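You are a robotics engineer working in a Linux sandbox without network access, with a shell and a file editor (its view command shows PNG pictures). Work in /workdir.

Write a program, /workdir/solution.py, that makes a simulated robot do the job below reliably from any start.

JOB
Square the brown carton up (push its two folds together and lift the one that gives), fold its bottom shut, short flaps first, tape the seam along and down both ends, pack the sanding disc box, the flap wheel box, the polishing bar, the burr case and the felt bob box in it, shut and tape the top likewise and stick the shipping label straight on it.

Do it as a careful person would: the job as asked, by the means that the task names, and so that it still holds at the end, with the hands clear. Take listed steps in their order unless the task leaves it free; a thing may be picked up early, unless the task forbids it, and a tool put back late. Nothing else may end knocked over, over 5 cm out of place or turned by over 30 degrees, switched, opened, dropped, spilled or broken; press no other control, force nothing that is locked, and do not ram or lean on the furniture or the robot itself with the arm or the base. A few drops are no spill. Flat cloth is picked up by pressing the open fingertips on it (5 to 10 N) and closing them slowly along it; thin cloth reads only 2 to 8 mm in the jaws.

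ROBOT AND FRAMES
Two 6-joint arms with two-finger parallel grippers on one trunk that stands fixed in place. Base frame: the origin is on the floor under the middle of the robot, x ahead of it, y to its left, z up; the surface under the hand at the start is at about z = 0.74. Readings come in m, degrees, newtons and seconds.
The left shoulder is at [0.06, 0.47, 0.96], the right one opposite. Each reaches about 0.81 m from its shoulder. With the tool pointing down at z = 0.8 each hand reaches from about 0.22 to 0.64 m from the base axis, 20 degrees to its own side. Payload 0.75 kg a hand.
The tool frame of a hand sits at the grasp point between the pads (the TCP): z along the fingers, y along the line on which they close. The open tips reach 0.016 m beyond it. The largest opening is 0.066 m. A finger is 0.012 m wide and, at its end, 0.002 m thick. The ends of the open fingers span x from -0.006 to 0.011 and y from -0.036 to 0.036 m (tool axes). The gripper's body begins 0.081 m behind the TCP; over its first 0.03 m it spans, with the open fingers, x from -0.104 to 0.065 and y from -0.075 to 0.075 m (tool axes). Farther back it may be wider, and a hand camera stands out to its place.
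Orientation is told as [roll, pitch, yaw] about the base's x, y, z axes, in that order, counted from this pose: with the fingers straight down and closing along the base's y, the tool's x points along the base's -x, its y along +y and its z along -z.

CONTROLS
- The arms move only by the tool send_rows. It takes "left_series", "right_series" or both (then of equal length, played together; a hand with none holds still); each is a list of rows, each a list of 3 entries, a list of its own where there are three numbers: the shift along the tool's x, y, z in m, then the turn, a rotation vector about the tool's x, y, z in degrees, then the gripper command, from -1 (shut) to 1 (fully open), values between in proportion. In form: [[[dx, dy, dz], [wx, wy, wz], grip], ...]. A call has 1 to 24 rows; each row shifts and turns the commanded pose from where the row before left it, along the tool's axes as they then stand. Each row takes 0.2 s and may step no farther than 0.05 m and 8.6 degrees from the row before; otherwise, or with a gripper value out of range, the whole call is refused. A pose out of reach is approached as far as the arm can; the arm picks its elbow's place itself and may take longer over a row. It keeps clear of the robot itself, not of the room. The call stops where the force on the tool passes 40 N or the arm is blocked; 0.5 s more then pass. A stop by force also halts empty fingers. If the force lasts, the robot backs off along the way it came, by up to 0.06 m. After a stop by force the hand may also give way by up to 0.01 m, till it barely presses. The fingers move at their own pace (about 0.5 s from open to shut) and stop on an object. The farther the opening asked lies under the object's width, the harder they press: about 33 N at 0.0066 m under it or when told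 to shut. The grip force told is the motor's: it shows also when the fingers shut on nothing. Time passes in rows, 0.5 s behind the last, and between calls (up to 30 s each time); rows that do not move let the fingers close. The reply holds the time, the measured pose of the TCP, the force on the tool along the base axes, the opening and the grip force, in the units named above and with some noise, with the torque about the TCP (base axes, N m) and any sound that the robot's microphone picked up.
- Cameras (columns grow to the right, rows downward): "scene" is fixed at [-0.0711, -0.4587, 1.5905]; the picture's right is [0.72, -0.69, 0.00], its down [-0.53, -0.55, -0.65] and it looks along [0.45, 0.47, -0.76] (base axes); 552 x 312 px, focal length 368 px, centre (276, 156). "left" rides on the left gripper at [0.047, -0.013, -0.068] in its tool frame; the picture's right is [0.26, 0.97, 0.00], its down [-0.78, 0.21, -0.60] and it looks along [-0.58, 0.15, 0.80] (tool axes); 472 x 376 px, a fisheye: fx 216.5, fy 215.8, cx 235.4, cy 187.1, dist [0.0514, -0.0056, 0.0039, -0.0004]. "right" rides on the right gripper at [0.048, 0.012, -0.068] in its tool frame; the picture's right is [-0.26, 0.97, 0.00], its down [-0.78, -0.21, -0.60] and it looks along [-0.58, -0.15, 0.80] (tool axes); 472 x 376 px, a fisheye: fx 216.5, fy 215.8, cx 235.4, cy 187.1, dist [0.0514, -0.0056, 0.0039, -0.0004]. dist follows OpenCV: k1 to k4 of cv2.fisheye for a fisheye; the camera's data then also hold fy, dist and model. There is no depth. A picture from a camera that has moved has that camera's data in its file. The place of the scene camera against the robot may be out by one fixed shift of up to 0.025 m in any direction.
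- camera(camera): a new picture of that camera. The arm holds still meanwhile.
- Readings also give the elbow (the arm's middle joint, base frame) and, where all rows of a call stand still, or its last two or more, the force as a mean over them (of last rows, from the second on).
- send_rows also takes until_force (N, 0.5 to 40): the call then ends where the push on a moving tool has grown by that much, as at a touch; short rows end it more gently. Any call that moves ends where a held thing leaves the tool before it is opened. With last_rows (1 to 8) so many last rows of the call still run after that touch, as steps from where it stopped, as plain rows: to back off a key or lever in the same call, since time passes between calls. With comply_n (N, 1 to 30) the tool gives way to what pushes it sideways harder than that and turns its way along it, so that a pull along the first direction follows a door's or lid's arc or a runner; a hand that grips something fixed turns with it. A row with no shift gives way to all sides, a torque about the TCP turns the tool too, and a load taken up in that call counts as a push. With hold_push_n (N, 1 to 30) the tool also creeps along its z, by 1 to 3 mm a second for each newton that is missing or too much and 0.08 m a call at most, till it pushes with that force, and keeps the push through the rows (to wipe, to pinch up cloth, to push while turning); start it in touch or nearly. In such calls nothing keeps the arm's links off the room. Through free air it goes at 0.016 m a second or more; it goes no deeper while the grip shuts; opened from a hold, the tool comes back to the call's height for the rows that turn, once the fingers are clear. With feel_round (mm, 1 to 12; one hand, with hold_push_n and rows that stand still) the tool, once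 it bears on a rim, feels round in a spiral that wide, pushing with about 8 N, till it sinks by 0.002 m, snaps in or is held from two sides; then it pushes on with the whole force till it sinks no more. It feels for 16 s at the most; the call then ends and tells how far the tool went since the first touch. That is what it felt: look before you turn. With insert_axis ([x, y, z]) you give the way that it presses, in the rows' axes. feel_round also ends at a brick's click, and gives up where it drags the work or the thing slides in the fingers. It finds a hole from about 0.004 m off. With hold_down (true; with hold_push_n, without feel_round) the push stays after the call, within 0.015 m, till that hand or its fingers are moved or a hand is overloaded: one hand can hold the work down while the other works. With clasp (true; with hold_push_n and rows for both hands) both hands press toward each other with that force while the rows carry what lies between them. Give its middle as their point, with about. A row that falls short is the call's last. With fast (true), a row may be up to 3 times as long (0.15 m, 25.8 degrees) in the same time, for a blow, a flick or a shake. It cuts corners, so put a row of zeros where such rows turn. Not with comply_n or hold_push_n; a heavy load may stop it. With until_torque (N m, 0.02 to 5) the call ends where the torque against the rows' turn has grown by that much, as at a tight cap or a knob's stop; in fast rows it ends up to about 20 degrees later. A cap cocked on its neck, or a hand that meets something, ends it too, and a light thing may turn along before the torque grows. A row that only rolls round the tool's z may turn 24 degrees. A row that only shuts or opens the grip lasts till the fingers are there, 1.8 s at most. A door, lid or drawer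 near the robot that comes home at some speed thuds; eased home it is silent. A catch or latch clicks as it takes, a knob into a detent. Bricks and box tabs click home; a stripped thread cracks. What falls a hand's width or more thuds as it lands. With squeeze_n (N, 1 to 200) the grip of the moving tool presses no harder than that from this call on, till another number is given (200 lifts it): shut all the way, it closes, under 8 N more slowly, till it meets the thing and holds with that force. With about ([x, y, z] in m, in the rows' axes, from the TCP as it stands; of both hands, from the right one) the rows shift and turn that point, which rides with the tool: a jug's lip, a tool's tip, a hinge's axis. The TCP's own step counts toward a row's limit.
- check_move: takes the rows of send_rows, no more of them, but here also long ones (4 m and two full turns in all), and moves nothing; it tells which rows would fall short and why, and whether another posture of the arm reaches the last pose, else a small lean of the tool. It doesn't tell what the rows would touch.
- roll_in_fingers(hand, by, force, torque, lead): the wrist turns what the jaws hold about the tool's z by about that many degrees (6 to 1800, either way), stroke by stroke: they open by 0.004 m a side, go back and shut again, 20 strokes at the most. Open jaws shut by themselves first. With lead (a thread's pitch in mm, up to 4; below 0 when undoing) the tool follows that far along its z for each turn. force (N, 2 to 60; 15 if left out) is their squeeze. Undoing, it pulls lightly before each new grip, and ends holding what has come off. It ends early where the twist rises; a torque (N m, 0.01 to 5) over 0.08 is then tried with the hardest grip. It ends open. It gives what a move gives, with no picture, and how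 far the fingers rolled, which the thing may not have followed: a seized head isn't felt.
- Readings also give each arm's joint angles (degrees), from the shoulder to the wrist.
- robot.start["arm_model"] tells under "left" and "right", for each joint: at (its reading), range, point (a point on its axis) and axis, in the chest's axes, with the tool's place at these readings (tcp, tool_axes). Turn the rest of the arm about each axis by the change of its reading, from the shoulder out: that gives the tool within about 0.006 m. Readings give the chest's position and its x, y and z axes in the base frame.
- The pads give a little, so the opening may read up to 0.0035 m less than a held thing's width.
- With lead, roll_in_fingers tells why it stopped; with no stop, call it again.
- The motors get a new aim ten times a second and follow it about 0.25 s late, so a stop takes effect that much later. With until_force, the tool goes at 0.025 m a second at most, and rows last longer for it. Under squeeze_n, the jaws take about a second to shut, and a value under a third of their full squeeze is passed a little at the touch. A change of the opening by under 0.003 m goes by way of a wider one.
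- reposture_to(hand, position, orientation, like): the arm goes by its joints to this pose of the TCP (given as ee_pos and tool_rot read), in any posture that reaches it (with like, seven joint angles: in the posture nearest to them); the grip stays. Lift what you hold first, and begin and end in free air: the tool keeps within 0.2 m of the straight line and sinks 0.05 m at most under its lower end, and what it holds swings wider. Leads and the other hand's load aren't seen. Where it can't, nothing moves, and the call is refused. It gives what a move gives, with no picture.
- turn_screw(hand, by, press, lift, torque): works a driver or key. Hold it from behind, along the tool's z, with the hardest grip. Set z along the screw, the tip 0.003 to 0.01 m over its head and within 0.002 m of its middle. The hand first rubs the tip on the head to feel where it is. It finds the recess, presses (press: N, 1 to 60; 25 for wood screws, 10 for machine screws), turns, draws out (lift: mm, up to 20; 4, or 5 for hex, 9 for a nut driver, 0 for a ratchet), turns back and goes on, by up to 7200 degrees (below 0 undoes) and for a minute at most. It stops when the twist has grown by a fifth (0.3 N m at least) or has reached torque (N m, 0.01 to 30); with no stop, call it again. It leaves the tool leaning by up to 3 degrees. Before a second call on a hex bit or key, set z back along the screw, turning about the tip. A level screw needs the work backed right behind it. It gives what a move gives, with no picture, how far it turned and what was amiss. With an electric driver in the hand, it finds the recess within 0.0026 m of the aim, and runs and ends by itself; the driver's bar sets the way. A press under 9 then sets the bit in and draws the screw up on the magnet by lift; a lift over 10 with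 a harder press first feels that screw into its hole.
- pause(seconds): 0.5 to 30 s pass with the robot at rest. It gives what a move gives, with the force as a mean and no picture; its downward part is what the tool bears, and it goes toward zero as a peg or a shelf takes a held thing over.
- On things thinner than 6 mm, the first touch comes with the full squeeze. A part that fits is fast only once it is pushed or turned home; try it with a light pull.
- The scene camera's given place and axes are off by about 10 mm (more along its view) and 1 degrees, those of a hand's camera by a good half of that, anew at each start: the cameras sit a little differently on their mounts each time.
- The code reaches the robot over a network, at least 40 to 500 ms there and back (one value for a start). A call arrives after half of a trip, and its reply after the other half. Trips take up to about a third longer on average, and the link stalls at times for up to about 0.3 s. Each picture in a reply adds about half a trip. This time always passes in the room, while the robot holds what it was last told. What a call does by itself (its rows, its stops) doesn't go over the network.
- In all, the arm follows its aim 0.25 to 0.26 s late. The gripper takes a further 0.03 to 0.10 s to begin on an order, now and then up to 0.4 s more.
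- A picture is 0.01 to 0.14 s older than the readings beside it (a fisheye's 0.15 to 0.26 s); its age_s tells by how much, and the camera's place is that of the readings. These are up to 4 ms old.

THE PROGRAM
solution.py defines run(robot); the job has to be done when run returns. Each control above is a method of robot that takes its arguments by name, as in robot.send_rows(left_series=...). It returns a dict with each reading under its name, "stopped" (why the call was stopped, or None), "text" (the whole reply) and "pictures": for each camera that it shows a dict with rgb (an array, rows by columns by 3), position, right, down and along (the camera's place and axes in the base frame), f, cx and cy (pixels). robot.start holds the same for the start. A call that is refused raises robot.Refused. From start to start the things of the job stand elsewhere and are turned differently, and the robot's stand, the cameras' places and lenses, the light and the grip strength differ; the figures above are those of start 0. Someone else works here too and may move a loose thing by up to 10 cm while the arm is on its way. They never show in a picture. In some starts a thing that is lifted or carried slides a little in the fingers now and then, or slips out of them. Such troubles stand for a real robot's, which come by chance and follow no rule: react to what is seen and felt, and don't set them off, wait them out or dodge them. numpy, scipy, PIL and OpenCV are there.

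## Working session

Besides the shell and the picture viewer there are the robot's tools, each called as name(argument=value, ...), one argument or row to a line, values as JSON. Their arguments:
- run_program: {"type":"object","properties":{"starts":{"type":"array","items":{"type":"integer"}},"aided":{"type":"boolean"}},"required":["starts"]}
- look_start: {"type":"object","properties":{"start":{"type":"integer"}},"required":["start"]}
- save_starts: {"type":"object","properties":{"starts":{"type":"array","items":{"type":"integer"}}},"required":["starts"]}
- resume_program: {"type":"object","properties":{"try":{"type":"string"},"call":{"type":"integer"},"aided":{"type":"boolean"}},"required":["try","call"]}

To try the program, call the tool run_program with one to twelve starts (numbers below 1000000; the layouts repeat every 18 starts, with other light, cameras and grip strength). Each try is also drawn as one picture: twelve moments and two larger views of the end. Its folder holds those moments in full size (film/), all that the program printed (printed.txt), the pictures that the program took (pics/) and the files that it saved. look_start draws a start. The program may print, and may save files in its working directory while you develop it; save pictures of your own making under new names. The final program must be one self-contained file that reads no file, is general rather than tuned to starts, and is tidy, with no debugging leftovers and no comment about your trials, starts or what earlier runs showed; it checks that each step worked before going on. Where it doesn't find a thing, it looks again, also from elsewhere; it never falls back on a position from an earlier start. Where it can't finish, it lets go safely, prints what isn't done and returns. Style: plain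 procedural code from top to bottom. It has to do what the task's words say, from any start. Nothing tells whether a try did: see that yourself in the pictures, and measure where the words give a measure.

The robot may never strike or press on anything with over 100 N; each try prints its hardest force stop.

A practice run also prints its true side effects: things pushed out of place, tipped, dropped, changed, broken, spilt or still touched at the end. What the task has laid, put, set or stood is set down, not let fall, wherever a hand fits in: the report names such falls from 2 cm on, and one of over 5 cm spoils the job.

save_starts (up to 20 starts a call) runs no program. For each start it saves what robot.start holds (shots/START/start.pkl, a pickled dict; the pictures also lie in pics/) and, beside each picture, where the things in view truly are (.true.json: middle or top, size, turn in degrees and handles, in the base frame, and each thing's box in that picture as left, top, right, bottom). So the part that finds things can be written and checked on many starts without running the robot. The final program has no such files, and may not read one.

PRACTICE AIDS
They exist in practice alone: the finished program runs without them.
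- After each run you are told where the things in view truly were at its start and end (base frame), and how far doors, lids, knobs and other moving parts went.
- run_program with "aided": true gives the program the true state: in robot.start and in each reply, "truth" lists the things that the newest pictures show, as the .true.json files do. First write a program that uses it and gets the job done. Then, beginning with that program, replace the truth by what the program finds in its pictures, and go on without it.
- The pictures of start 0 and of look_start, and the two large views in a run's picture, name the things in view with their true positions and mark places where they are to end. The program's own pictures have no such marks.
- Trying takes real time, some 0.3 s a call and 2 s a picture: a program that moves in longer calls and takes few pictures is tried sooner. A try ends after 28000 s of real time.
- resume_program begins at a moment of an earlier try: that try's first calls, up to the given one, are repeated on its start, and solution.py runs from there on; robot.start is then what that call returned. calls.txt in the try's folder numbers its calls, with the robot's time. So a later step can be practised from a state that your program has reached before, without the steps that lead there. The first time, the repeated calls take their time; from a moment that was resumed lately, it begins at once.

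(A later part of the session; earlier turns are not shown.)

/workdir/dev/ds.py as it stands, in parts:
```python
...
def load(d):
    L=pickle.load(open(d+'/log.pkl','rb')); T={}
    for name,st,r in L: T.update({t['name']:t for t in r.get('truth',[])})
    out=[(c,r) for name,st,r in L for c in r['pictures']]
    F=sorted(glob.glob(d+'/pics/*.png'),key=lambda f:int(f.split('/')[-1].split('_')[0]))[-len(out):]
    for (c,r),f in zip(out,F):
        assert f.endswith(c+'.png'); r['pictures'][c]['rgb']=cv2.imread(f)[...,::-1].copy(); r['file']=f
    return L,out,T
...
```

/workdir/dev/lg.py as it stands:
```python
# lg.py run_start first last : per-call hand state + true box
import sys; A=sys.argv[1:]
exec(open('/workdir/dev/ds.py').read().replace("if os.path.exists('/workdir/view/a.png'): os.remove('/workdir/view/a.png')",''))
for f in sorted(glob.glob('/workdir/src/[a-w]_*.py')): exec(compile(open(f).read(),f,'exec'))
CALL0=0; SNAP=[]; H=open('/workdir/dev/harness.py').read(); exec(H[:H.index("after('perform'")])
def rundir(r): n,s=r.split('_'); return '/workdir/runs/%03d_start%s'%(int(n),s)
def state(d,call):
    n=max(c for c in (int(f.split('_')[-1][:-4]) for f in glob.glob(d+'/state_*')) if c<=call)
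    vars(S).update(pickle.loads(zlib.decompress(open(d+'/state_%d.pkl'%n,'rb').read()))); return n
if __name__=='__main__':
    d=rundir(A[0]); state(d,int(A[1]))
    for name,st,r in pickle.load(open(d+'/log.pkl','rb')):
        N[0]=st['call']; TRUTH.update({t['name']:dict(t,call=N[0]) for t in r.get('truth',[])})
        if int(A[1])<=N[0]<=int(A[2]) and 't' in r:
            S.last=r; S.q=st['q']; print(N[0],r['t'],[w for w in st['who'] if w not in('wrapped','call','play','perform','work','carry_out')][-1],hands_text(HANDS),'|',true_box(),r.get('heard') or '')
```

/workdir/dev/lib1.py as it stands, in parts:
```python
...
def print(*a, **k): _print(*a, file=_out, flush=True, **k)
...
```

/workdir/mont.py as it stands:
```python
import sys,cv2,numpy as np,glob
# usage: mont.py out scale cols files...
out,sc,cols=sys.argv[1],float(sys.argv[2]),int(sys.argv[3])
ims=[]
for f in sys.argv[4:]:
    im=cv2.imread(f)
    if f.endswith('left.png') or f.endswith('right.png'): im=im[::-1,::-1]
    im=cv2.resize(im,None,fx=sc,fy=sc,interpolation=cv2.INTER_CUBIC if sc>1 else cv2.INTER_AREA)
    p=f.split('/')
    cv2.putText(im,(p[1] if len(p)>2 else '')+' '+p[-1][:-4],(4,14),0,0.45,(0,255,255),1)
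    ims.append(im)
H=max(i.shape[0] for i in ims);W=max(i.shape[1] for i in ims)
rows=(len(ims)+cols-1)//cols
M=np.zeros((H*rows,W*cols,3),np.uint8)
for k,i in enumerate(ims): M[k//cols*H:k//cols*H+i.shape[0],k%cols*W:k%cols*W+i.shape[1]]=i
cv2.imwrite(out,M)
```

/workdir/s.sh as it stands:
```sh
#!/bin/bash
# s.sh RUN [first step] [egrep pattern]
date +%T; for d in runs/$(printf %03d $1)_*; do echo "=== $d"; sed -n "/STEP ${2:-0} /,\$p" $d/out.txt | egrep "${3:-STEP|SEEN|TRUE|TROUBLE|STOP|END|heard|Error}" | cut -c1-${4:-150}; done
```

```bash
cd /workdir && ./s.sh 48 1 'STEP|TRUE|TROUBLE|STOP|END|heard|Error' 130 | awk '/heard/{n++; h=h" "$4$5$6; next} {if(n) print "   heard",n,h; n=0; h=""; print}' | cut -c1-170; cat /tmp/mock.txt | cut -c1-110 | head -120
```

```text
02:38:36
=== runs/048_start0
88 t214 STEP 1 squaring the carton up
94 t233  TRUE (410.5 -20.5 746) yaw -92.9 tilt 0 wall 2.0 b[0 0 0 0] t[- 0 0 0]
111 t301  TRUE (405.0 -45.5 818) yaw -92.3 tilt 0 wall 92.7 b[0 0 0 0] t[0 0 0 0?]
111 t301 STEP 2 turning it bottom up
129 t357  TRUE (418.0 91.0 864) yaw -80.3 tilt 90 wall 89.0 b[0 0 0 0] t[0? 0 0? 0?]
129 t357 STEP 3 folding the short bottom flaps
138 t395  TRUE (419.5 90.0 864) yaw -79.6 tilt 90 wall 89.4 b[80 80 0 0] t[0? 0 0? 0?]
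138 t395 STEP 4 folding the long bottom flaps
151 t449  TRUE (419.0 90.0 864) yaw -79.6 tilt 90 wall 89.3 b[87 87 53 53] t[0? 0 1? 2?]
151 t449 STEP 5 taping the bottom
159 t484  TRUE (411.0 -72.5 864) yaw -31.2 tilt 90 wall 89.4 b[87 87 52 52] t[0? 0 1? 1]
   heard 5  rip,rip rip,rip snap rip snap
200 t608  TRUE (313.0 -3.0 864) yaw -47.8 tilt 90 wall 87.4 b[89 89 90 90] t[0? 0? 0 1]
204 t621 END ok cpu 69
=== runs/048_start13
83 t198 STEP 1 squaring the carton up
92 t239  TRUE (331.0 51.0 746) yaw -90.0 tilt 0 wall 2.0 b[0 0 0 0] t[0? 0 0 0]
109 t309  TRUE (327.0 27.5 818) yaw -90.6 tilt 0 wall 92.7 b[0 0 0 0?] t[0 0 0 0?]
109 t309 STEP 2 turning it bottom up
124 t359  TRUE (365.0 78.5 864) yaw -89.4 tilt 90 wall 90.2 b[0 0 0 0] t[0 0? 1? 0?]
124 t359 STEP 3 folding the short bottom flaps
137 t405  TRUE (365.0 79.5 864) yaw -88.9 tilt 90 wall 89.4 b[80 80 0 0] t[0? 0 1? 0?]
137 t405 STEP 4 folding the long bottom flaps
150 t461  TRUE (367.0 83.0 864) yaw -88.3 tilt 90 wall 89.7 b[87 87 53 53] t[0? 0 0? 1?]
150 t461 STEP 5 taping the bottom
158 t496  TRUE (357.0 -9.0 864) yaw -28.1 tilt 90 wall 89.9 b[87 87 52 52] t[0? 0 0? 1]
180 t548 TROUBLE the tape gun does not sit in the hand as it should ['tape_seam', 'work_until', 'lay_tape', 'insist', 'take_gun']
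206 t602 TROUBLE the tape gun does not sit in the hand as it should ['tape_seam', 'work_until', 'lay_tape', 'insist', 'take_gun']
232 t655 TROUBLE the tape gun does not sit in the hand as it should ['tape_seam', 'work_until', 'lay_tape', 'insist', 'take_gun']
243 t675  TRUE (357.0 -9.0 864) yaw -28.1 tilt 90 wall 89.9 b[87 87 52 52] t[0? 0 0? 1]
265 t726 TROUBLE the tape gun does not sit in the hand as it should ['tape_seam', 'work_until', 'lay_tape', 'insist', 'take_gun']
291 t780 TROUBLE the tape gun does not sit in the hand as it should ['tape_seam', 'work_until', 'lay_tape', 'insist', 'take_gun']
318 t835 TROUBLE the tape gun does not sit in the hand as it should ['tape_seam', 'work_until', 'lay_tape', 'insist', 'take_gun']
329 t855  TRUE (357.0 -9.0 864) yaw -28.1 tilt 90 wall 89.9 b[87 87 52 52] t[0? 0 0? 1]
351 t904 TROUBLE the tape gun does not sit in the hand as it should ['tape_seam', 'work_until', 'lay_tape', 'insist', 'take_gun']
378 t959 TROUBLE the tape gun does not sit in the hand as it should ['tape_seam', 'work_until', 'lay_tape', 'insist', 'take_gun']
405 t1014 TROUBLE the tape gun does not sit in the hand as it should ['tape_seam', 'work_until', 'lay_tape', 'insist', 'take_gun']
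416 t1034  TRUE (357.0 -9.0 864) yaw -28.1 tilt 90 wall 89.9 b[87 87 52 52] t[0? 0 0? 1]
416 t1034 TROUBLE the carton does not take the shape that it should ['_run_code', '<module>', 'run', 'tape_seam', 'work_until']
416 t1034 END FAILED in 5: the carton does not take the shape that it should cpu 85
=== runs/048_start2
83 t187 STEP 1 squaring the carton up
93 t232  TRUE (445.0 1.0 746)? yaw -107.5 tilt 0 wall 2.0 b[0? 0 0 0] t[0? 0 0 0]
114 t309  TRUE (410.0 -51.5 818) yaw -106.8 tilt 0 wall 92.7 b[0 0 0 0?] t[0 0 0 0?]
114 t309 STEP 2 turning it bottom up
131 t366  TRUE (416.5 111.5 864) yaw -94.0 tilt 90 wall 90.6 b[0 0 0 0] t[0 0? 0? 0?]
131 t366 STEP 3 folding the short bottom flaps
140 t403  TRUE (415.5 109.5 864) yaw -94.0 tilt 90 wall 90.0 b[80 81 0 0] t[0 0? 0? 0?]
140 t403 STEP 4 folding the long bottom flaps
146 t430 STOP stopped in row 23 (left hand): the force on the tool passed its limit at 40 N (the readings are from after the stop)
146 t436 TROUBLE an arm was stopped on its way ['bend', 'work', 'carry_out', 'perform', 'play']
153 t447  TRUE (483.0 101.0 864)? yaw -92.9 tilt 90 wall 89.0 b[80 80 10 1] t[0 0 0? 1?]
161 t476  TRUE (432.5 113.5 864) yaw -75.0 tilt 90 wall 88.9 b[80 80 9 1] t[0? 0 0? 1?]
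174 t533  TRUE (432.5 113.5 864) yaw -74.3 tilt 90 wall 88.6 b[88 88 53 53] t[0? 0 0? 1?]
174 t533 STEP 5 taping the bottom
184 t570  TRUE (412.0 -70.5 864) yaw -29.9 tilt 90 wall 88.7 b[88 88 52 52] t[0? 0 0? 1]
   heard 3  rip,rip rip snap
225 t695  TRUE (315.5 2.5 864) yaw -34.0 tilt 90 wall 88.2 b[89 89 89 89] t[0 0 0? 0]
229 t708 END ok cpu 85
=== runs/048_start5
77 t160 STEP 1 squaring the carton up
86 t195  TRUE (343.0 53.5 746) yaw -83.1 tilt 0 wall 2.0 b[0 0 0 0] t[0? 0 0 0]
92 t217  TRUE (342.5 55.0 746) yaw -80.8 tilt 0 wall 2.0 b[0? 0 0 0] t[0? 0 0 0]
98 t235  TRUE (341.5 53.5 746) yaw -83.7 tilt 0 wall 2.0 b[0? 0 0 0] t[0? 0 0 0]
104 t253  TRUE (344.5 56.5 746) yaw -79.6 tilt 0 wall 2.0 b[0? 0 0 0] t[0? 0 0 0]
121 t319  TRUE (347.0 30.5 818) yaw -80.3 tilt 0 wall 92.6 b[0 0 0 0?] t[0 0 0 0?]
121 t319 STEP 2 turning it bottom up
136 t364  TRUE (354.5 61.0 906)? yaw -84.2 tilt 90 wall 88.6 b[0 0 0 0] t[0 0 0? 0?]
136 t364 STEP 3 folding the short bottom flaps
151 t408  TRUE (367.5 59.5 864) yaw -83.7 tilt 90 wall 88.6 b[80 80 0 0] t[0? 0 0? 0?]
151 t408 STEP 4 folding the long bottom flaps
157 t435 STOP stopped in row 24 (left hand): the force on the tool passed its limit at 40 N (the readings are from after the stop)
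157 t440 TROUBLE an arm was stopped on its way ['bend', 'work', 'carry_out', 'perform', 'play']
164 t451  TRUE (430.0 66.5 864)? yaw -82.0 tilt 90 wall 90.2 b[80 80 9 0] t[0? 0 1? 1]
177 t504  TRUE (472.5 74.0 864)? yaw -73.2 tilt 90 wall 87.4 b[88 86 52 1] t[0? 0 1? 0]
189 t542  TRUE (358.5 73.5 864) yaw -83.1 tilt 90 wall 89.3 b[87 86 51 1] t[0? 0 1? 0?]
202 t595  TRUE (365.0 -1.5 864) yaw -87.7 tilt 90 wall 88.2 b[88 88 53 53] t[0? 0? 5? 1]
202 t595 STEP 5 taping the bottom
210 t625  TRUE (340.5 -20.0 864) yaw -29.4 tilt 90 wall 88.4 b[88 88 52 52] t[0? 0 1 1]
233 t666 TROUBLE the tape gun does not sit in the hand as it should ['tape_seam', 'work_until', 'lay_tape', 'insist', 'take_gun']
261 t712 TROUBLE the tape gun does not sit in the hand as it should ['tape_seam', 'work_until', 'lay_tape', 'insist', 'take_gun']
289 t758 TROUBLE the tape gun does not sit in the hand as it should ['tape_seam', 'work_until', 'lay_tape', 'insist', 'take_gun']
293 t765 TROUBLE the left arm cannot go straight to where it is needed ['run', 'tape_seam', 'work_until', 'back_off', 'perform']
293 t765 TROUBLE the left arm cannot go straight to where it is needed ['run', 'tape_seam', 'work_until', 'back_off', 'perform']
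299 t774  TRUE (340.5 -20.0 864) yaw -29.4 tilt 90 wall 88.4 b[88 88 52 52] t[0 0 1? 1]
   heard 3  rip,rip rip snap
339 t885  TRUE (309.5 30.5 864) yaw -24.3 tilt 90 wall 88.5 b[89 89 89 89] t[0 0 1? 0]
343 t895 END ok cpu 120
== 0 [  0.432  -0.004 -77.84 ] edge 0.31
  squaring the carton up [  0.4    -0.045 -94.528] sim 76 cpu 4
  turning it bottom up [  0.417   0.095 -79.804] sim 123 cpu 13
  taping the bottom [  0.412  -0.064 -32.422] sim 347 cpu 9
  turning it top up [  0.376   0.    -69.128] sim 425 cpu 45
   bend r.robot@0/33=0.03
  taping the top [  0.416  -0.061 -34.061] sim 873 cpu 8
 total sim 948 pics 65 cpu 85
== 1 [  0.495   0.025 -90.   ] edge 0.31
  squaring the carton up [   0.398   -0.042 -107.869] sim 82 cpu 3
  turning it bottom up [  0.411   0.087 -84.647] sim 124 cpu 14
  taping the bottom [  0.411  -0.069 -33.306] sim 361 cpu 9
  turning it top up [  0.366   0.001 -89.886] sim 445 cpu 43
   pack_item r.tape g@2/3=-0.25
  folding the long top flaps [  0.452   0.095 -75.786] sim 777 cpu 5
  taping the top [  0.429  -0.028 -34.82 ] sim 923 cpu 9
 total sim 996 pics 67 cpu 90
== 4 [  0.356  -0.01  -88.761] edge 0.26
  squaring the carton up [  0.357  -0.035 -88.761] sim 63 cpu 1
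  turning it bottom up [  0.387   0.082 -87.188] sim 101 cpu 11
   take_gun r.q6(-167)@10/11=0.06
   put_gun_back r.q6(-167)@0/2=0.06
  taping the bottom [  0.389  -0.068 -34.218] sim 342 cpu 8
  turning it top up [  0.354   0.002 -90.006] sim 419 cpu 40
   pack_item l.q5(107)@0/6=0.06
  folding the long top flaps [  0.439   0.089 -79.046] sim 752 cpu 8
  taping the top [  0.417  -0.03  -36.733] sim 901 cpu 10
 total sim 974 pics 65 cpu 86
== 3 [  0.338  -0.017 -73.034] edge 0.21
  squaring the carton up [  0.328  -0.01  -90.077] sim 86 cpu 3
  turning it bottom up [  0.361   0.069 -90.038] sim 126 cpu 11
  taping the bottom [  0.361  -0.064 -35.839] sim 359 cpu 11
  turning it top up [  0.352   0.003 -90.053] sim 438 cpu 45
  folding the long top flaps [  0.439   0.086 -79.609] sim 771 cpu 7
  taping the top [  0.42   -0.012 -34.518] sim 916 cpu 9
 total sim 991 pics 67 cpu 94
== 6 [   0.342    0.066 -100.886] edge 0.22
  squaring the carton up [  0.349  -0.003 -94.216] sim 80 cpu 4
  turning it bottom up [  0.369   0.067 -88.991] sim 120 cpu 12
  taping the bottom [  0.374  -0.062 -34.074] sim 349 cpu 10
  turning it top up [  0.352   0.007 -90.013] sim 422 cpu 96
   pack_item l.q5(107)@0/6=0.01
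  folding the long top flaps [  0.446   0.096 -76.676] sim 770 cpu 8
  taping the top [  0.426  -0.007 -33.692] sim 921 cpu 14
 total sim 994 pics 67 cpu 156
== 5 [  0.328   0.055 -79.723] edge 0.18
   open_carton l.flap w@3/32=-0.02 r.q3(23)@27/32=0.14
  squaring the carton up [  0.333   0.027 -88.531] sim 77 cpu 7
  turning it bottom up [  0.36    0.047 -89.692] sim 115 cpu 15
  taping the bottom [  0.343  -0.017 -32.314] sim 349 cpu 11
  turning it top up [  0.353   0.005 -88.74 ] sim 433 cpu 106
   pack_item l.robot@2/3=-0.38
   pack_item l.robot@2/3=-0.67
   pack_item r.robot@2/3=-2.02
  folding the long top flaps [  0.437   0.083 -76.027] sim 772 cpu 17
  taping the top [  0.426   0.014 -31.864] sim 914 cpu 15
 total sim 989 pics 67 cpu 179
== 7 [  0.314  -0.    -88.132] edge 0.21
  squaring the carton up [  0.334   0.002 -89.889] sim 86 cpu 4
  turning it bottom up [  0.363   0.074 -88.295] sim 124 cpu 11
  taping the bottom [  0.372  -0.07  -34.137] sim 362 cpu 14
  turning it top up [  0.355  -0.001 -88.184] sim 439 cpu 40
   pack_item l.q2(78)@2/3=-2.51 l.q3(5)@0/3=-1.36
  TROUBLE Trouble: the left arm cannot go straight to where it is needed
   pack_item l.q2(78)@2/3=-2.51 l.q3(5)@0/3=-1.36
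  TROUBLE Trouble: the left arm cannot go straight to where it is needed
   pack_item l.q2(78)@2/3=-2.51 l.q3(5)@0/3=-1.36
  TROUBLE Trouble: the left arm cannot go straight to where it is needed
an(it,mirror); VERB and say('  ',it.name,mirror,p[2:]); _pi(it,mirror)
                                                                                                              
  File "/workdir/src/f_pack.py", line 71, in pack_item
    carry_out(pick)
    ~~~~~~~~~^^^^^^
  File "/workdir/dev/mock.py", line 39, in carry_out
    _co(script,later)
    ~~~^^^^^^^^^^^^^^
  File "/workdir/src/a_motion.py", line 388, in carry_out
    perform(script[1:2])
    ~~~~~~~^^^^^^^^^^^^^
  File "/workdir/src/a_motion.py", line 365, in perform
    raise Trouble('the %s arm cannot go straight to where it is needed' % hand)
Trouble: the left arm cannot go straight to where it is needed

 total sim 557 pics 38 cpu 71
== 8 [  0.468  -0.01  -90.31 ] edge 0.31
  squaring the carton up [  0.425  -0.071 -97.985] sim 77 cpu 4
  turning it bottom up [  0.415   0.096 -77.875] sim 117 cpu 11
  taping the bottom [  0.402  -0.094 -31.303] sim 342 cpu 8
  turning it top up [  0.364   0.001 -88.896] sim 434 cpu 34
  folding the long top flaps [  0.451   0.097 -74.287] sim 777 cpu 4
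  taping the top [  0.413  -0.076 -34.437] sim 917 cpu 7
 total sim 991 pics 67 cpu 74
== 9 [   0.406    0.095 -116.98 ] edge 0.22
  squaring the carton up [  0.314   0.037 -90.036] sim 83 cpu 3
  turning it bottom up [  0.36    0.064 -87.85 ] sim 123 cpu 10
  taping the bottom [  0.346  -0.009 -29.729] sim 357 cpu 10
  turning it top up [  0.346   0.006 -90.041] sim 444 cpu 67
  folding the long top flaps [  0.461   0.116 -93.873] sim 782 cpu 8
  taping the top [  0.368   0.027 -28.847] sim 921 cpu 8
 total sim 995 pics 67 cpu 113
== 10 [  0.345   0.025 -90.   ] edge 0.17
  squaring the carton up [  0.345   0.    -90.   ] sim 74 cpu 1
  turning it bottom up [  0.36    0.057 -89.008] sim 111 cpu 16
  taping the bottom [  0.371  -0.046 -33.616] sim 340 cpu 21
   move_carton r.straight@7/18=0.06 r.q5(106)@17/18=0.16 r.tape g@15/18=0.25
  turning it top up [  0.345   0.018 -89.93 ] sim 404 cpu 69
  folding the long top flaps [  0.438   0.082 -78.264] sim 751 cpu 8
  taping the top [  0.424  -0.038 -36.012] sim 895 cpu 8
 total sim 962 pics 65 cpu 128
== 11 [  0.395   0.025 -90.   ] edge 0.22
  squaring the carton up [  0.353  -0.017 -93.961] sim 77 cpu 5
  turning it bottom up [  0.368   0.065 -88.959] sim 117 cpu 10
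  taping the bottom [  0.358  -0.047 -35.926] sim 355 cpu 8
  turning it top up [  0.377   0.001 -70.363] sim 436 cpu 49
   pack_item l.q5(106)@0/6=0.12
   bend r.robot@0/33=0.00
  taping the top [  0.421  -0.038 -36.978] sim 906 cpu 8
 total sim 978 pics 65 cpu 87
== 12 [  0.443   0.134 -54.678] edge 0.22
  squaring the carton up [  0.351  -0.006 -94.891] sim 88 cpu 3
```

View /workdir/runs/048_start0/film.png

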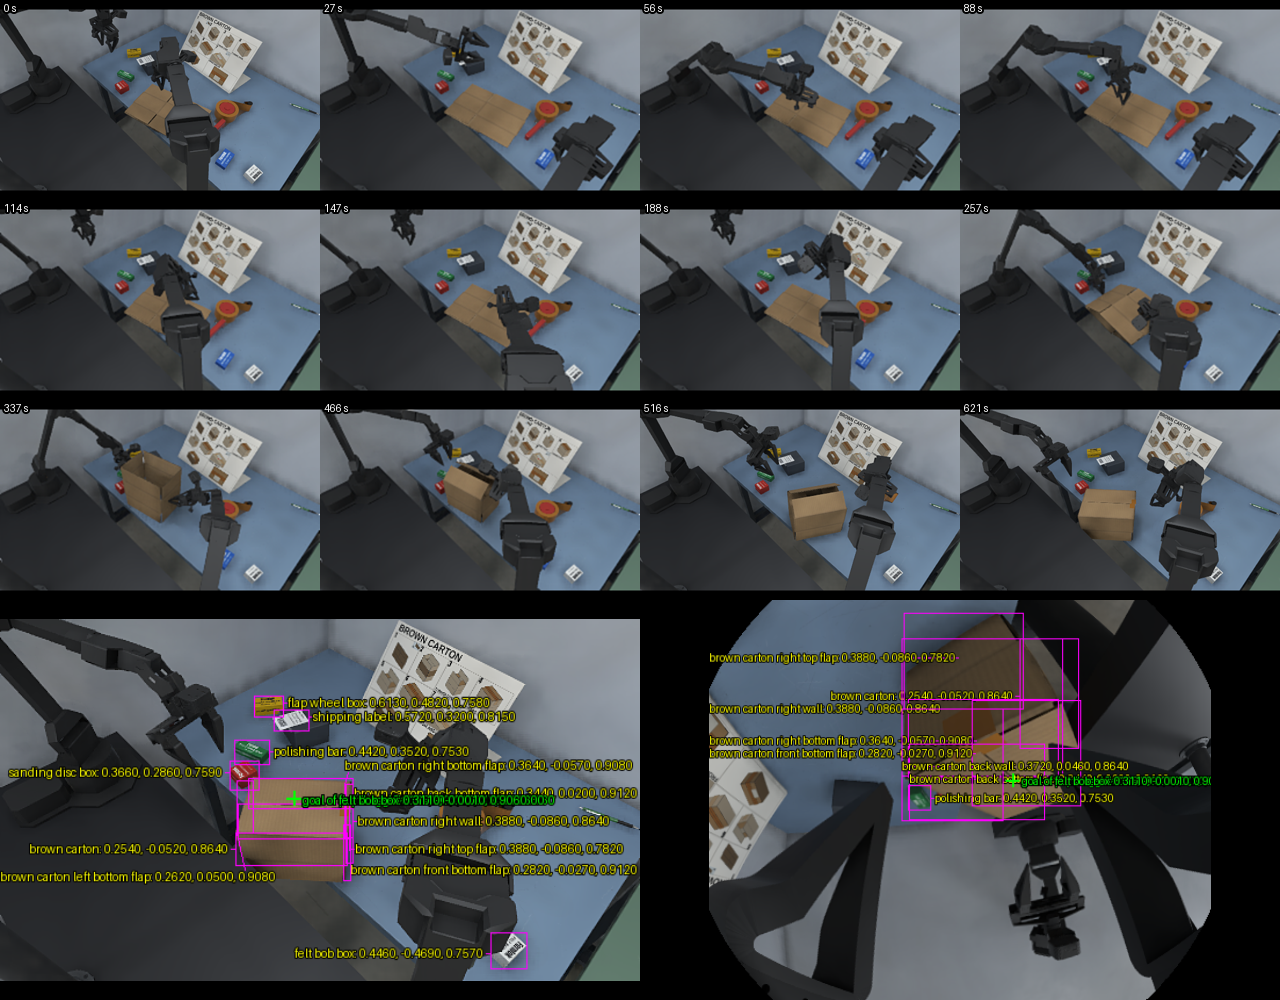

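```bash
cd /workdir; python dev/lg.py 48_2 141 147 | cut -c1-200; python dev/lg.py 48_5 165 172 | cut -c1-200; python dev/lg.py 48_0 139 147 | cut -c1-200; echo; python dev/lg.py 48_0 178 190 | cut -c1-220;  python dev/lg.py 48_2 204 214 | cut -c1-220
```

```text
141 411.7 travel l err[-1 -2 -1] F[-5  3 -1] w65.9 r err[-2 -1 -3] F[-2 -8  0] w65.9 | (415.5 109.5 864) yaw -94.0 tilt 90 wall 90.0 b[80 81 0 0] t[0 0 0? 1] 
142 414.0 bend l err[-1  0 -2] F[-7  6 -2] w65.9 r err[-1 -1 -3] F[ 0 -6  0] w65.9 | (415.5 109.5 864) yaw -94.0 tilt 90 wall 90.0 b[80 81 0 0] t[0 0 0 1] 
143 419.7 bend l err[  8  -8 -19] F[-3  3  0] w65.5 r err[-33  -2  39] F[-4 -6  0] w65.5 | (433.5 111.0 864) yaw -91.7 tilt 90 wall 87.6 b[99 85 0 2] t[0? 0 0 1] 
144 425.2 bend l err[17 96 61] F[ 6 -4  1] w65.9 r err[ -5 -14 -52] F[ 0 -1  2] w65.5 | (450.5 112.0 864) yaw -95.8 tilt 90 wall 90.8 b[80 80 0 -1] t[0 0? 0 -1] 
145 430.8 bend l err[95  0 63] F[10  1  6] w0.0 r err[ -6 -14 -53] F[-4 -3  2] w65.5 | (463.5 93.5 864) yaw -95.8 tilt 90 wall 89.5 b[80 80 14 -1] t[0 0? 0 0] 
146 436.1 bend l err[33 12 70] F[2 0 4] w0.0 r err[-38  -3 -60] F[-2 -4  0] w65.5 | (430.5 101.5 870) yaw -94.6 tilt 82 wall 89.9 b[83 83 25 0] t[0 0? 0? 11] 
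147 438.5 back_off l err[-3 -2 11] F[ 1  0 -2] w0.0 r err[ 1  0 -1] F[-1 -3  0] w65.9 | (456.0 100.5 872) yaw -92.9 tilt 90 wall 89.0 b[80 80 10 1] t[0 0? 0? 1] 
165 459.6 travel l err[ 1  2 -1] F[-5  3 -2] w65.8 r err[-1  0 -2] F[-1 -6  0] w65.5 | (430.0 66.5 864) yaw -82.0 tilt 90 wall 90.2 b[80 80 9 0] t[0? 0 1? 1] 
166 461.7 bend l err[ 0  2 -1] F[-8  7 -3] w65.8 r err[ 0  1 -2] F[-1 -6 -2] w65.5 | (430.0 66.5 864) yaw -82.0 tilt 90 wall 90.2 b[80 80 9 0] t[0? 0 0 1] 
167 467.1 bend l err[  8  -8 -13] F[ 8 -7  1] w65.8 r err[-34  -7  42] F[-4 -7  0] w65.5 | (441.5 70.0 864) yaw -81.4 tilt 90 wall 89.5 b[96 82 9 3] t[0? 0 1 1] 
168 472.5 bend l err[-4 94 59] F[ 8 -5  2] w65.8 r err[ -7 -11 -45] F[0 0 2] w65.5 | (459.0 74.0 864) yaw -84.9 tilt 90 wall 91.0 b[80 80 9 1] t[0 0? 1 -1] 
169 477.8 bend l err[96 19 46] F[10  0  0] w0.0 r err[-10 -10 -47] F[-4 -3  2] w65.0 | (470.0 63.0 868) yaw -82.0 tilt 87 wall 89.4 b[80 80 14 1] t[0 0? 1 -1] 
170 483.2 bend l err[45 34 45] F[12 16 27] w0.0 r err[-23  -9 -56] F[-10  -6   0] w63.4 | (454.0 75.5 872) yaw -73.2 tilt 78 wall 89.6 b[83 82 23 1] t[0 0? 1? 13] 
171 484.5 bend l err[47 33 42] F[13 13 30] w0.0 r err[-22  -9 -55] F[-8 -3  0] w64.2 | (455.5 75.5 872) yaw -73.2 tilt 79 wall 89.6 b[84 83 27 1] t[0? 0? 1? 13] 
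139 403.2 travel l err[-1  0 -2] F[-5  4 -1] w66.1 r err[-2  0 -3] F[ 0 -5  0] w65.8 | (419.5 90.0 864) yaw -79.6 tilt 90 wall 89.4 b[80 80 0 0] t[0? 0 0? 0] 
140 405.6 bend l err[-1  0 -2] F[-6  7 -3] w66.1 r err[-2  0 -3] F[ 0 -4  0] w65.8 | (419.5 90.0 864) yaw -79.6 tilt 90 wall 89.4 b[80 80 0 0] t[0? 0 0 0] 
141 411.2 bend l err[ 10  -5 -16] F[4 0 2] w64.1 r err[-39  -8  42] F[-8 -9  2] w65.5 | (421.5 91.0 864) yaw -79.6 tilt 90 wall 89.4 b[94 91 0 8] t[0? 0 1 0] 
142 416.7 bend l err[-7 95 62] F[ 5 -4  2] w66.1 r err[ 0  0 -1] F[ 0  2 25] w66.1 | (422.0 91.5 864) yaw -80.2 tilt 90 wall 89.3 b[90 90 0 90] t[0? 0? 1 1] 
143 422.2 bend l err[90 17 45] F[ 7 -2 -1] w0.0 r err[ 0  0 -1] F[-1  1 26] w66.1 | (422.0 91.5 864) yaw -80.2 tilt 90 wall 89.3 b[90 90 0 90] t[0? 0? 1 1] 
144 427.7 bend l err[-1  0  2] F[1 1 6] w0.0 r err[-1  0 -1] F[-2  2 25] w66.1 | (421.0 91.5 864) yaw -80.2 tilt 90 wall 89.3 b[90 90 86 90] t[0? 0? 1? 1] 
145 429.3 bend l err[-2 -2 -2] F[-2  1 15] w0.0 r err[ 0  0 -1] F[-1  2 24] w66.1 | (421.5 91.5 864) yaw -80.2 tilt 90 wall 89.3 b[90 90 90 90] t[0? 0? 1? 1] 
147 442.3 wait l err[-1 -1 -3] F[ 1  1 15] w0.0 r err[ 0  0 -1] F[-1  1 25] w66.1 | (422.0 91.5 864) yaw -80.2 tilt 90 wall 89.3 b[90 90 90 90] t[0? 0? 1? 1] 

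178 530.5 lay_tape l err[-2  1  4] F[ 1 -2  2] w66.1 r err[0 3 7] F[ 1  0 -2] w21.7 | (411.0 -72.5 864) yaw -31.2 tilt 90 wall 89.4 b[87 87 52 52] t[0? 0 0? 1?] 
179 536.1 lay_tape l err[-99 -82 -61] F[ 0  0 30] w65.0 r err[ 298 -181  -73] F[-3 -6 -9] w22.9 | (410.5 -73.0 864) yaw -31.2 tilt 90 wall 89.4 b[90 90 90 90] t[0? 0 0? 3] rip, rip
180 541.7 lay_tape l err[-100  -83  -61] F[-4  2 30] w65.3 r err[ 244 -157  -71] F[15  0 -2] w24.1 | (410.5 -73.0 864) yaw -31.2 tilt 90 wall 89.4 b[90 90 90 90] t[0? 0 0? 3] rip, rip
181 547.2 lay_tape l err[-39 -31 -40] F[-7  4 -1] w40.0 r err[ 201 -125  -68] F[ 5  4 -2] w21.5 | (307.0 -2.5 864) yaw -47.8 tilt 88 wall 87.5 b[89 89 89 89] t[0? 0 1 3] 
182 552.7 lay_tape l err[-29 -45 -64] F[ 3  0 28] w40.3 r err[133 -84 -78] F[ 6  1 -3] w21.5 | (314.0 -3.0 864) yaw -47.8 tilt 90 wall 87.5 b[89 89 90 89] t[0? 0 0 3] snap
183 558.2 lay_tape l err[-29 -45 -65] F[ 2  0 26] w40.0 r err[ 28 -18 -87] F[-1 -4  2] w23.8 | (313.0 -3.5 864) yaw -47.8 tilt 90 wall 87.4 b[90 90 90 90] t[0? 0? 0 3?] rip
184 563.8 lay_tape l err[-29 -45 -65] F[ 2  2 29] w40.0 r err[ -63   38 -119] F[ 1 -8 -2] w22.9 | (313.0 -3.5 864) yaw -47.8 tilt 90 wall 87.4 b[90 90 90 90] t[0? 0? 0 3?] snap
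185 569.4 lay_tape l err[-30 -45 -64] F[ 1  1 28] w40.3 r err[ -68   45 -175] F[ 1 -3  3] w25.2 | (313.0 -3.5 864) yaw -47.8 tilt 90 wall 87.4 b[90 90 90 90] t[0? 0? 0 3?] 
186 574.5 lay_tape l err[ 1  1 -6] F[-1  0 -2] w40.0 r err[0 0 3] F[-1  1 -6] w20.6 | (313.0 -3.0 864) yaw -47.8 tilt 90 wall 87.4 b[89 89 90 90] t[0? 0? 0 3?] 
188 580.3 travel l err[1 0 0] F[5 0 1] w66.1 r err[ 0 -1  6] F[ 0  2 -6] w20.6 | (313.0 -3.0 864) yaw -47.8 tilt 90 wall 87.4 b[89 89 90 90] t[0 0? 0 1] 
189 585.9 travel l err[1 1 0] F[4 0 1] w66.1 r err[-102  127  223] F[ -5  -5 -10] w20.6 | (313.0 -3.0 864) yaw -47.8 tilt 90 wall 87.4 b[89 89 90 90] t[0 0? 0 1] 
190 590.8 travel l err[1 1 0] F[ 3 -1 -1] w66.1 r err[1 3 1] F[ 0  0 -2] w20.6 | (313.0 -3.0 864) yaw -47.8 tilt 90 wall 87.4 b[89 89 90 90] t[0 0? 0 1] 
204 622.2 lay_tape l err[-97 -85 -61] F[ 0 -3 32] w64.7 r err[ 300 -170  -75] F[-4 -6 -9] w23.4 | (411.5 -71.0 864) yaw -29.9 tilt 90 wall 88.7 b[90 90 90 90] t[0? 0? 0? 2] rip, rip
205 627.7 lay_tape l err[-97 -85 -62] F[-1 -2 30] w64.7 r err[ 244 -148  -74] F[15  2 -1] w25.0 | (411.0 -71.0 864) yaw -29.9 tilt 90 wall 88.7 b[90 90 90 90] t[0? 0? 0? 2] rip
206 633.3 lay_tape l err[-38 -32 -40] F[-6  5  0] w39.8 r err[ 205 -119  -72] F[ 6  4 -2] w21.8 | (315.5 1.5 864) yaw -34.0 tilt 90 wall 88.2 b[89 89 89 90] t[0 0? 0? 1] snap
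207 638.9 lay_tape l err[-26 -46 -63] F[ 5 -3 30] w39.8 r err[132 -78 -82] F[ 7  5 -2] w21.8 | (315.5 1.5 864) yaw -34.0 tilt 90 wall 88.2 b[90 90 90 89] t[0 0? 0? 1] 
208 644.5 lay_tape l err[-27 -47 -64] F[ 3 -3 29] w39.8 r err[ 31 -19 -90] F[ 2 -6  0] w25.4 | (314.5 0.5 864) yaw -34.0 tilt 90 wall 88.2 b[90 90 90 89] t[0 0? 0? 1] 
209 650.1 lay_tape l err[-28 -47 -63] F[ 2 -1 29] w39.8 r err[ -64   36 -119] F[ 0 -7 -1] w23.0 | (314.5 0.5 864) yaw -34.0 tilt 90 wall 88.2 b[90 90 90 89] t[0 0? 0? 1] 
210 655.6 lay_tape l err[-27 -47 -63] F[ 1 -1 29] w39.8 r err[ -69   41 -177] F[ 2 -4  1] w25.7 | (314.5 0.5 864) yaw -34.0 tilt 90 wall 88.2 b[90 90 90 89] t[0 0? 0? 1] 
211 660.8 lay_tape l err[ 0  1 -7] F[ 1 -1 -2] w39.8 r err[-2  1  1] F[ 1  1 -8] w19.9 | (315.5 2.5 864) yaw -34.0 tilt 90 wall 88.2 b[89 89 89 89] t[0 0? 0? 0] 
213 666.8 travel l err[ 0  2 -2] F[4 0 2] w65.9 r err[-1 -1  5] F[ 0  1 -6] w19.9 | (315.5 2.5 864) yaw -34.0 tilt 90 wall 88.2 b[89 89 89 89] t[0 0? 0? 0] 
214 672.5 travel l err[ 0  2 -3] F[4 0 0] w65.9 r err[-40 136 170] F[ 0  0 -2] w19.9 | (315.5 2.5 864) yaw -34.0 tilt 90 wall 88.2 b[89 89? 89 89] t[0 0? 0? 0] 
```

```bash
cd /workdir && cat dev/a10.py | head -40; ls runs/048_start0/pics | grep png | tail -9; ls runs/048_start2/pics | grep png | tail -4; python mont.py view/a.png 1 4 $(for s in 0 2 5; do ls runs/048_start$s/pics/*.png | tail -4; done)
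```

```text
import pickle,glob,numpy as np,os,sys
os.chdir('/tmp'); exec(open('/workdir/dev/lib1.py').read()+open('/workdir/dev/lib2.py').read()); print=_print
for run in sys.argv[1:]:
  for k,us,r in pickle.load(open(glob.glob('/workdir/runs/%03d*/log.pkl'%int(run))[0],'rb')):
    if k!='rows' or 'R' not in r['state']['gun'] or 'right' not in us: continue
    S.last=r; t=T()
    if 'red tape gun' not in t: continue
    c,u,a,th=tbox(); u=unit(u*[1,1,0]); B=np.column_stack([u,np.cross(UP,u),UP]); g=t['red tape gun']
    p,R=pose('right'); G=R@np.array(r['state']['gun']['R']).T; o=p-G@r['state']['gun']['p']
    x=B.T@G[:,0]; z=B.T@G[:,2]
    print(r['t'],(B.T@(o-c)*1000).round(0),'lead %.1f'%np.degrees(np.arctan2(x[0],-x[2])),'ax',np.degrees(z[[0,2]]).round(1),'ctr',(G.T@(g['centre']-o)*1000).round(0),'hdl',(G.T@(g['handles'][0]-o)*1000).round(0),'Mtool',(R.T@r['right_ft_torque']).round(2),'w',r['right_grip_width'],'u-q',(V(*r['state']['u']['right'])-read_q('right')).round(1),r.get('heard','')[:4])
208_scene.png
210_scene.png
213_left.png
226_scene.png
233_scene.png
238_left.png
239_right.png
241_left.png
243_right.png
266_left.png
267_right.png
269_left.png
271_right.png
```

View /workdir/view/a.png

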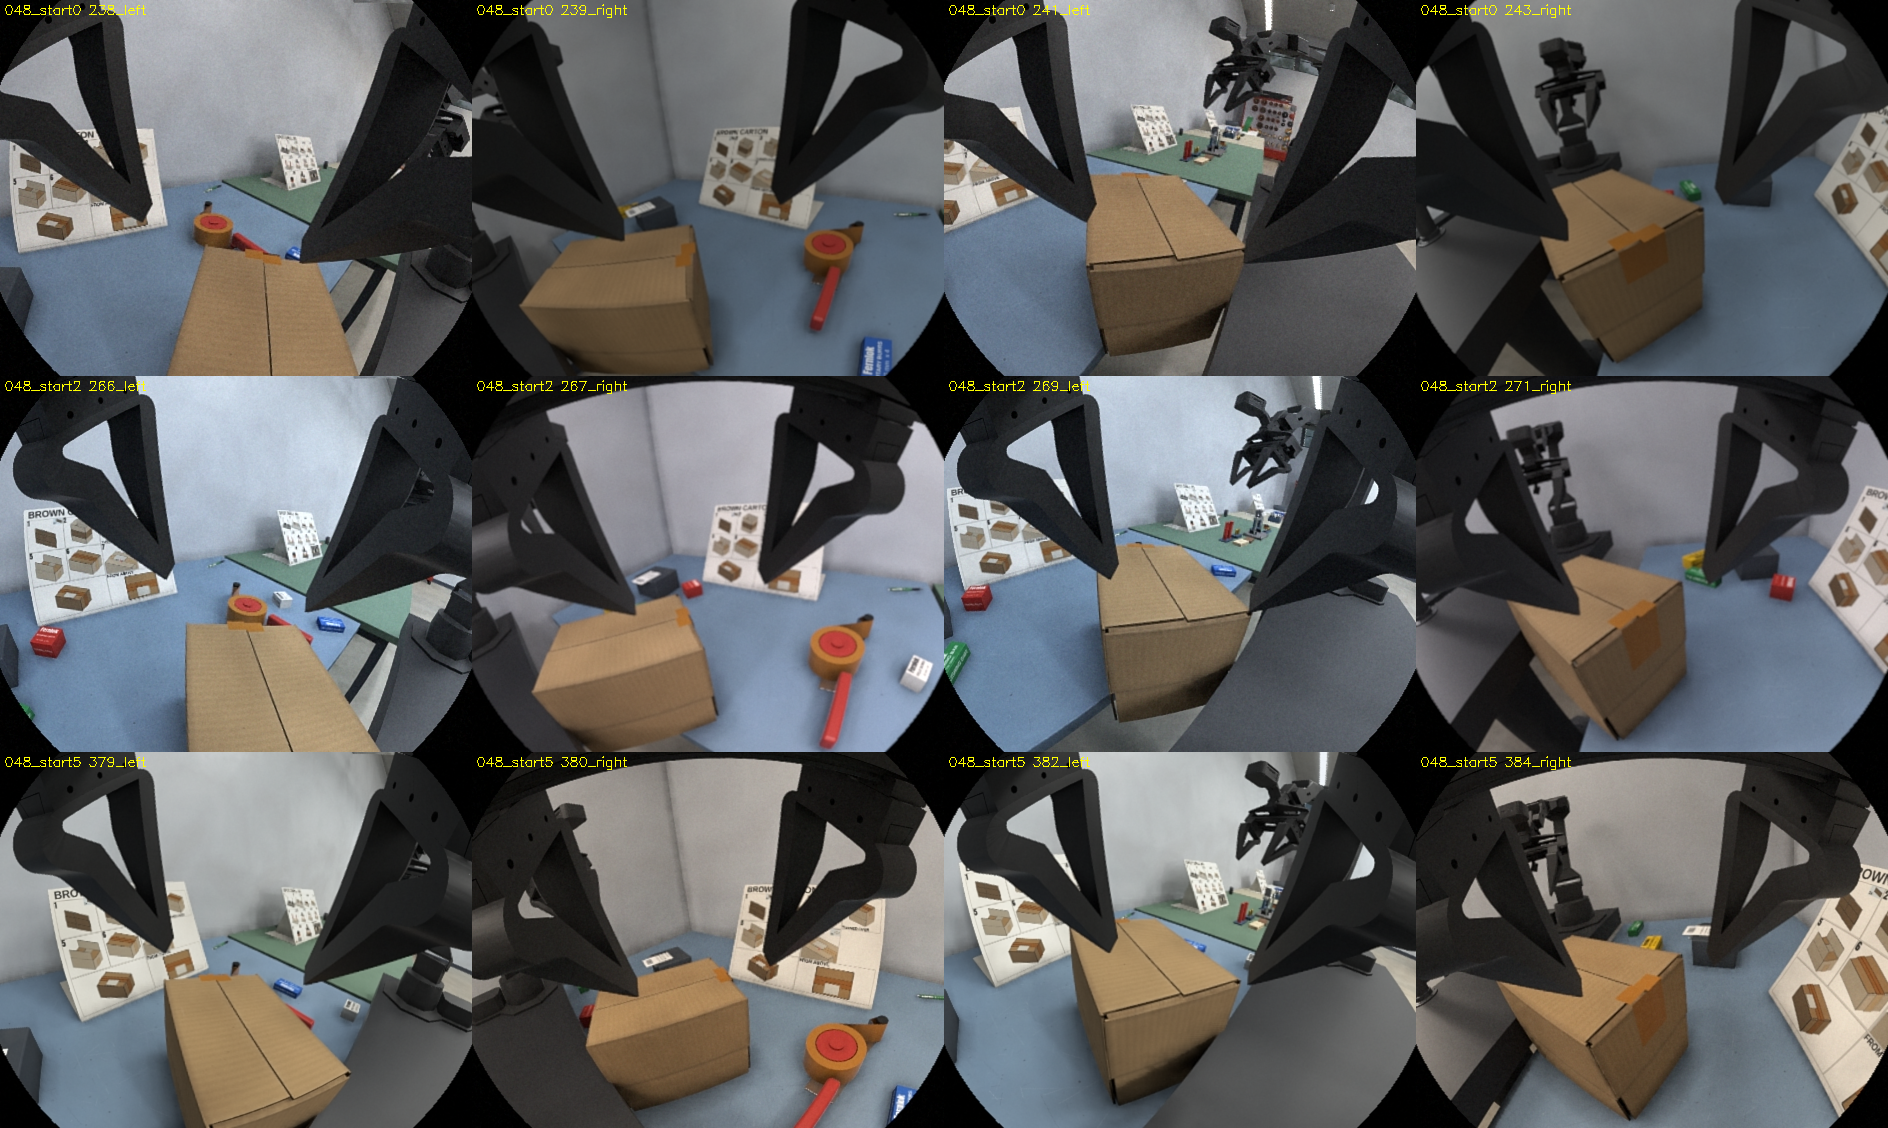

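```bash
cd /workdir && sed -n '/^16[0-9] /p;/^17[0-9] /p;/^180 /p' runs/048_start13/out.txt | cut -c1-130; sed -n '/^16[0-9] /p;/^17[0-7] /p;/^19[0-9] /p' runs/048_start0/out.txt | cut -c1-110; ls runs/048_start13/pics | grep png | sed -n 38,52p | tr '\n' ' '; ls runs/048_start0/pics | grep png | tail -14 | tr '\n' ' ';  ls runs/048_start5/pics | grep png | tail -24 | tr '\n' ' '; python - <<'EOF'
import pickle
for n,st,r in pickle.load(open('runs/048_start0/log.pkl','rb')):
    if st['call']==180: print([t for t in r['truth'] if 'gun' in t['name']])
EOF
```

```text
160 t504    place tape gun [ 0.405 -0.201  0.77 ] 0
162 t511    place tape gun [ 0.404 -0.2    0.77 ] 1
164 t515    take_gun r err[-1 -1  2] F[0 0 2] w49.6 | 
165 t517    take_gun r err[ 1  0 -1] F[2 0 2] w49.6 | 
167 t524    take_gun r err[ 1 -1 -5] F[ 1  1 -7] w22.1 | (357.0 -9.0 864) yaw -28.1 tilt 90 wall 89.9 b[87 87 52 52] t[0 0? 0? 1]
169 t527    take_gun r err[4 2 2] F[ 1  2 -7] w21.9 | (357.0 -9.0 864)? yaw -28.1 tilt 90 wall 89.9 b[87 87 52 52] t[0 0? 0? 1]
175 t537    put_gun_back r err[4 1 4] F[ 0  0 -1] w21.8 | 
177 t544    put_gun_back r err[1 1 2] F[0 0 1] w22.0 | (357.0 -9.0 864) yaw -28.1 tilt 90 wall 89.9 b[87 87 52 52] t[0? 0? 0? 1]
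179 t545    place tape gun [ 0.404 -0.2    0.77 ] 1
180 t548    put_gun_back r err[-2  2 -4] F[-1  1 -3] w65.9 | (357.0 -9.0 864) yaw -28.1 tilt 90 wall 89.9 b[87 87 52 52] t[0? 0? 0
180 t548 TROUBLE the tape gun does not sit in the hand as it should ['tape_seam', 'work_until', 'lay_tape', 'insist', 'take_gun']
161 t493    place tape gun [ 0.622 -0.214  0.77 ] 0
164 t501    place tape gun [ 0.621 -0.216  0.77 ] 0
166 t505    take_gun r err[ 0 -1  2] F[0 0 2] w49.9 | 
167 t507    take_gun r err[-1  1 -1] F[0 0 1] w49.9 | 
169 t513    take_gun r err[-3  3 -7] F[ 0  1 -6] w22.0 | (411.0 -72.5 864) yaw -31.2 tilt 90 wall 89.4 b[87 87
171 t516    take_gun r err[3 3 5] F[ 0  1 -8] w21.7 | (411.0 -72.5 864) yaw -31.2 tilt 90 wall 89.4 b[87 87 52
191 t592    put_gun_back r err[0 1 1] F[ 0  1 -2] w20.6 | 
193 t598    put_gun_back r err[2 1 6] F[0 0 2] w21.2 | (313.0 -3.0 864) yaw -47.8 tilt 90 wall 87.4 b[89 89? 9
195 t599    place tape gun [ 0.621 -0.216  0.77 ] 0
196 t601    put_gun_back r err[-3 -1 -5] F[ 0  1 -2] w66.1 | (313.0 -3.0 864) yaw -47.8 tilt 90 wall 87.4 b[89
170_left.png 171_right.png 181_scene.png 185_left.png 186_right.png 192_scene.png 194_left.png 195_right.png 197_right.png 199_right.png 206_scene.png 208_scene.png 211_left.png 216_scene.png 224_right.png 193_scene.png 195_left.png 196_right.png 198_right.png 201_right.png 208_scene.png 210_scene.png 213_left.png 226_scene.png 233_scene.png 238_left.png 239_right.png 241_left.png 243_right.png 282_right.png 288_scene.png 290_scene.png 293_left.png 298_scene.png 307_right.png 310_right.png 316_scene.png 318_scene.png 321_left.png 326_scene.png 337_left.png 338_right.png 340_right.png 343_right.png 350_scene.png 352_scene.png 355_left.png 368_scene.png 375_scene.png 379_left.png 380_right.png 382_left.png 384_right.png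 [{'name': 'red tape gun', 'centre': [0.525, -0.153, 1.052], 'size': [0.307, 0.125, 0.058], 'yaw': -48.0, 'tilt': 84, 'foot_top_z': [0.886, 1.218], 'handles': [[0.493, -0.129, 1.138]]}]
```

```bash
cd /workdir && R=runs/048_start; python mont.py view/a.png 0.8 4 ${R}13/pics/211_left.png ${R}5/pics/293_left.png ${R}5/pics/355_left.png ${R}0/pics/213_left.png ${R}13/pics/208_scene.png ${R}0/pics/210_scene.png ${R}0/pics/201_right.png ${R}13/pics/199_right.png
```

```text
(no output)
```

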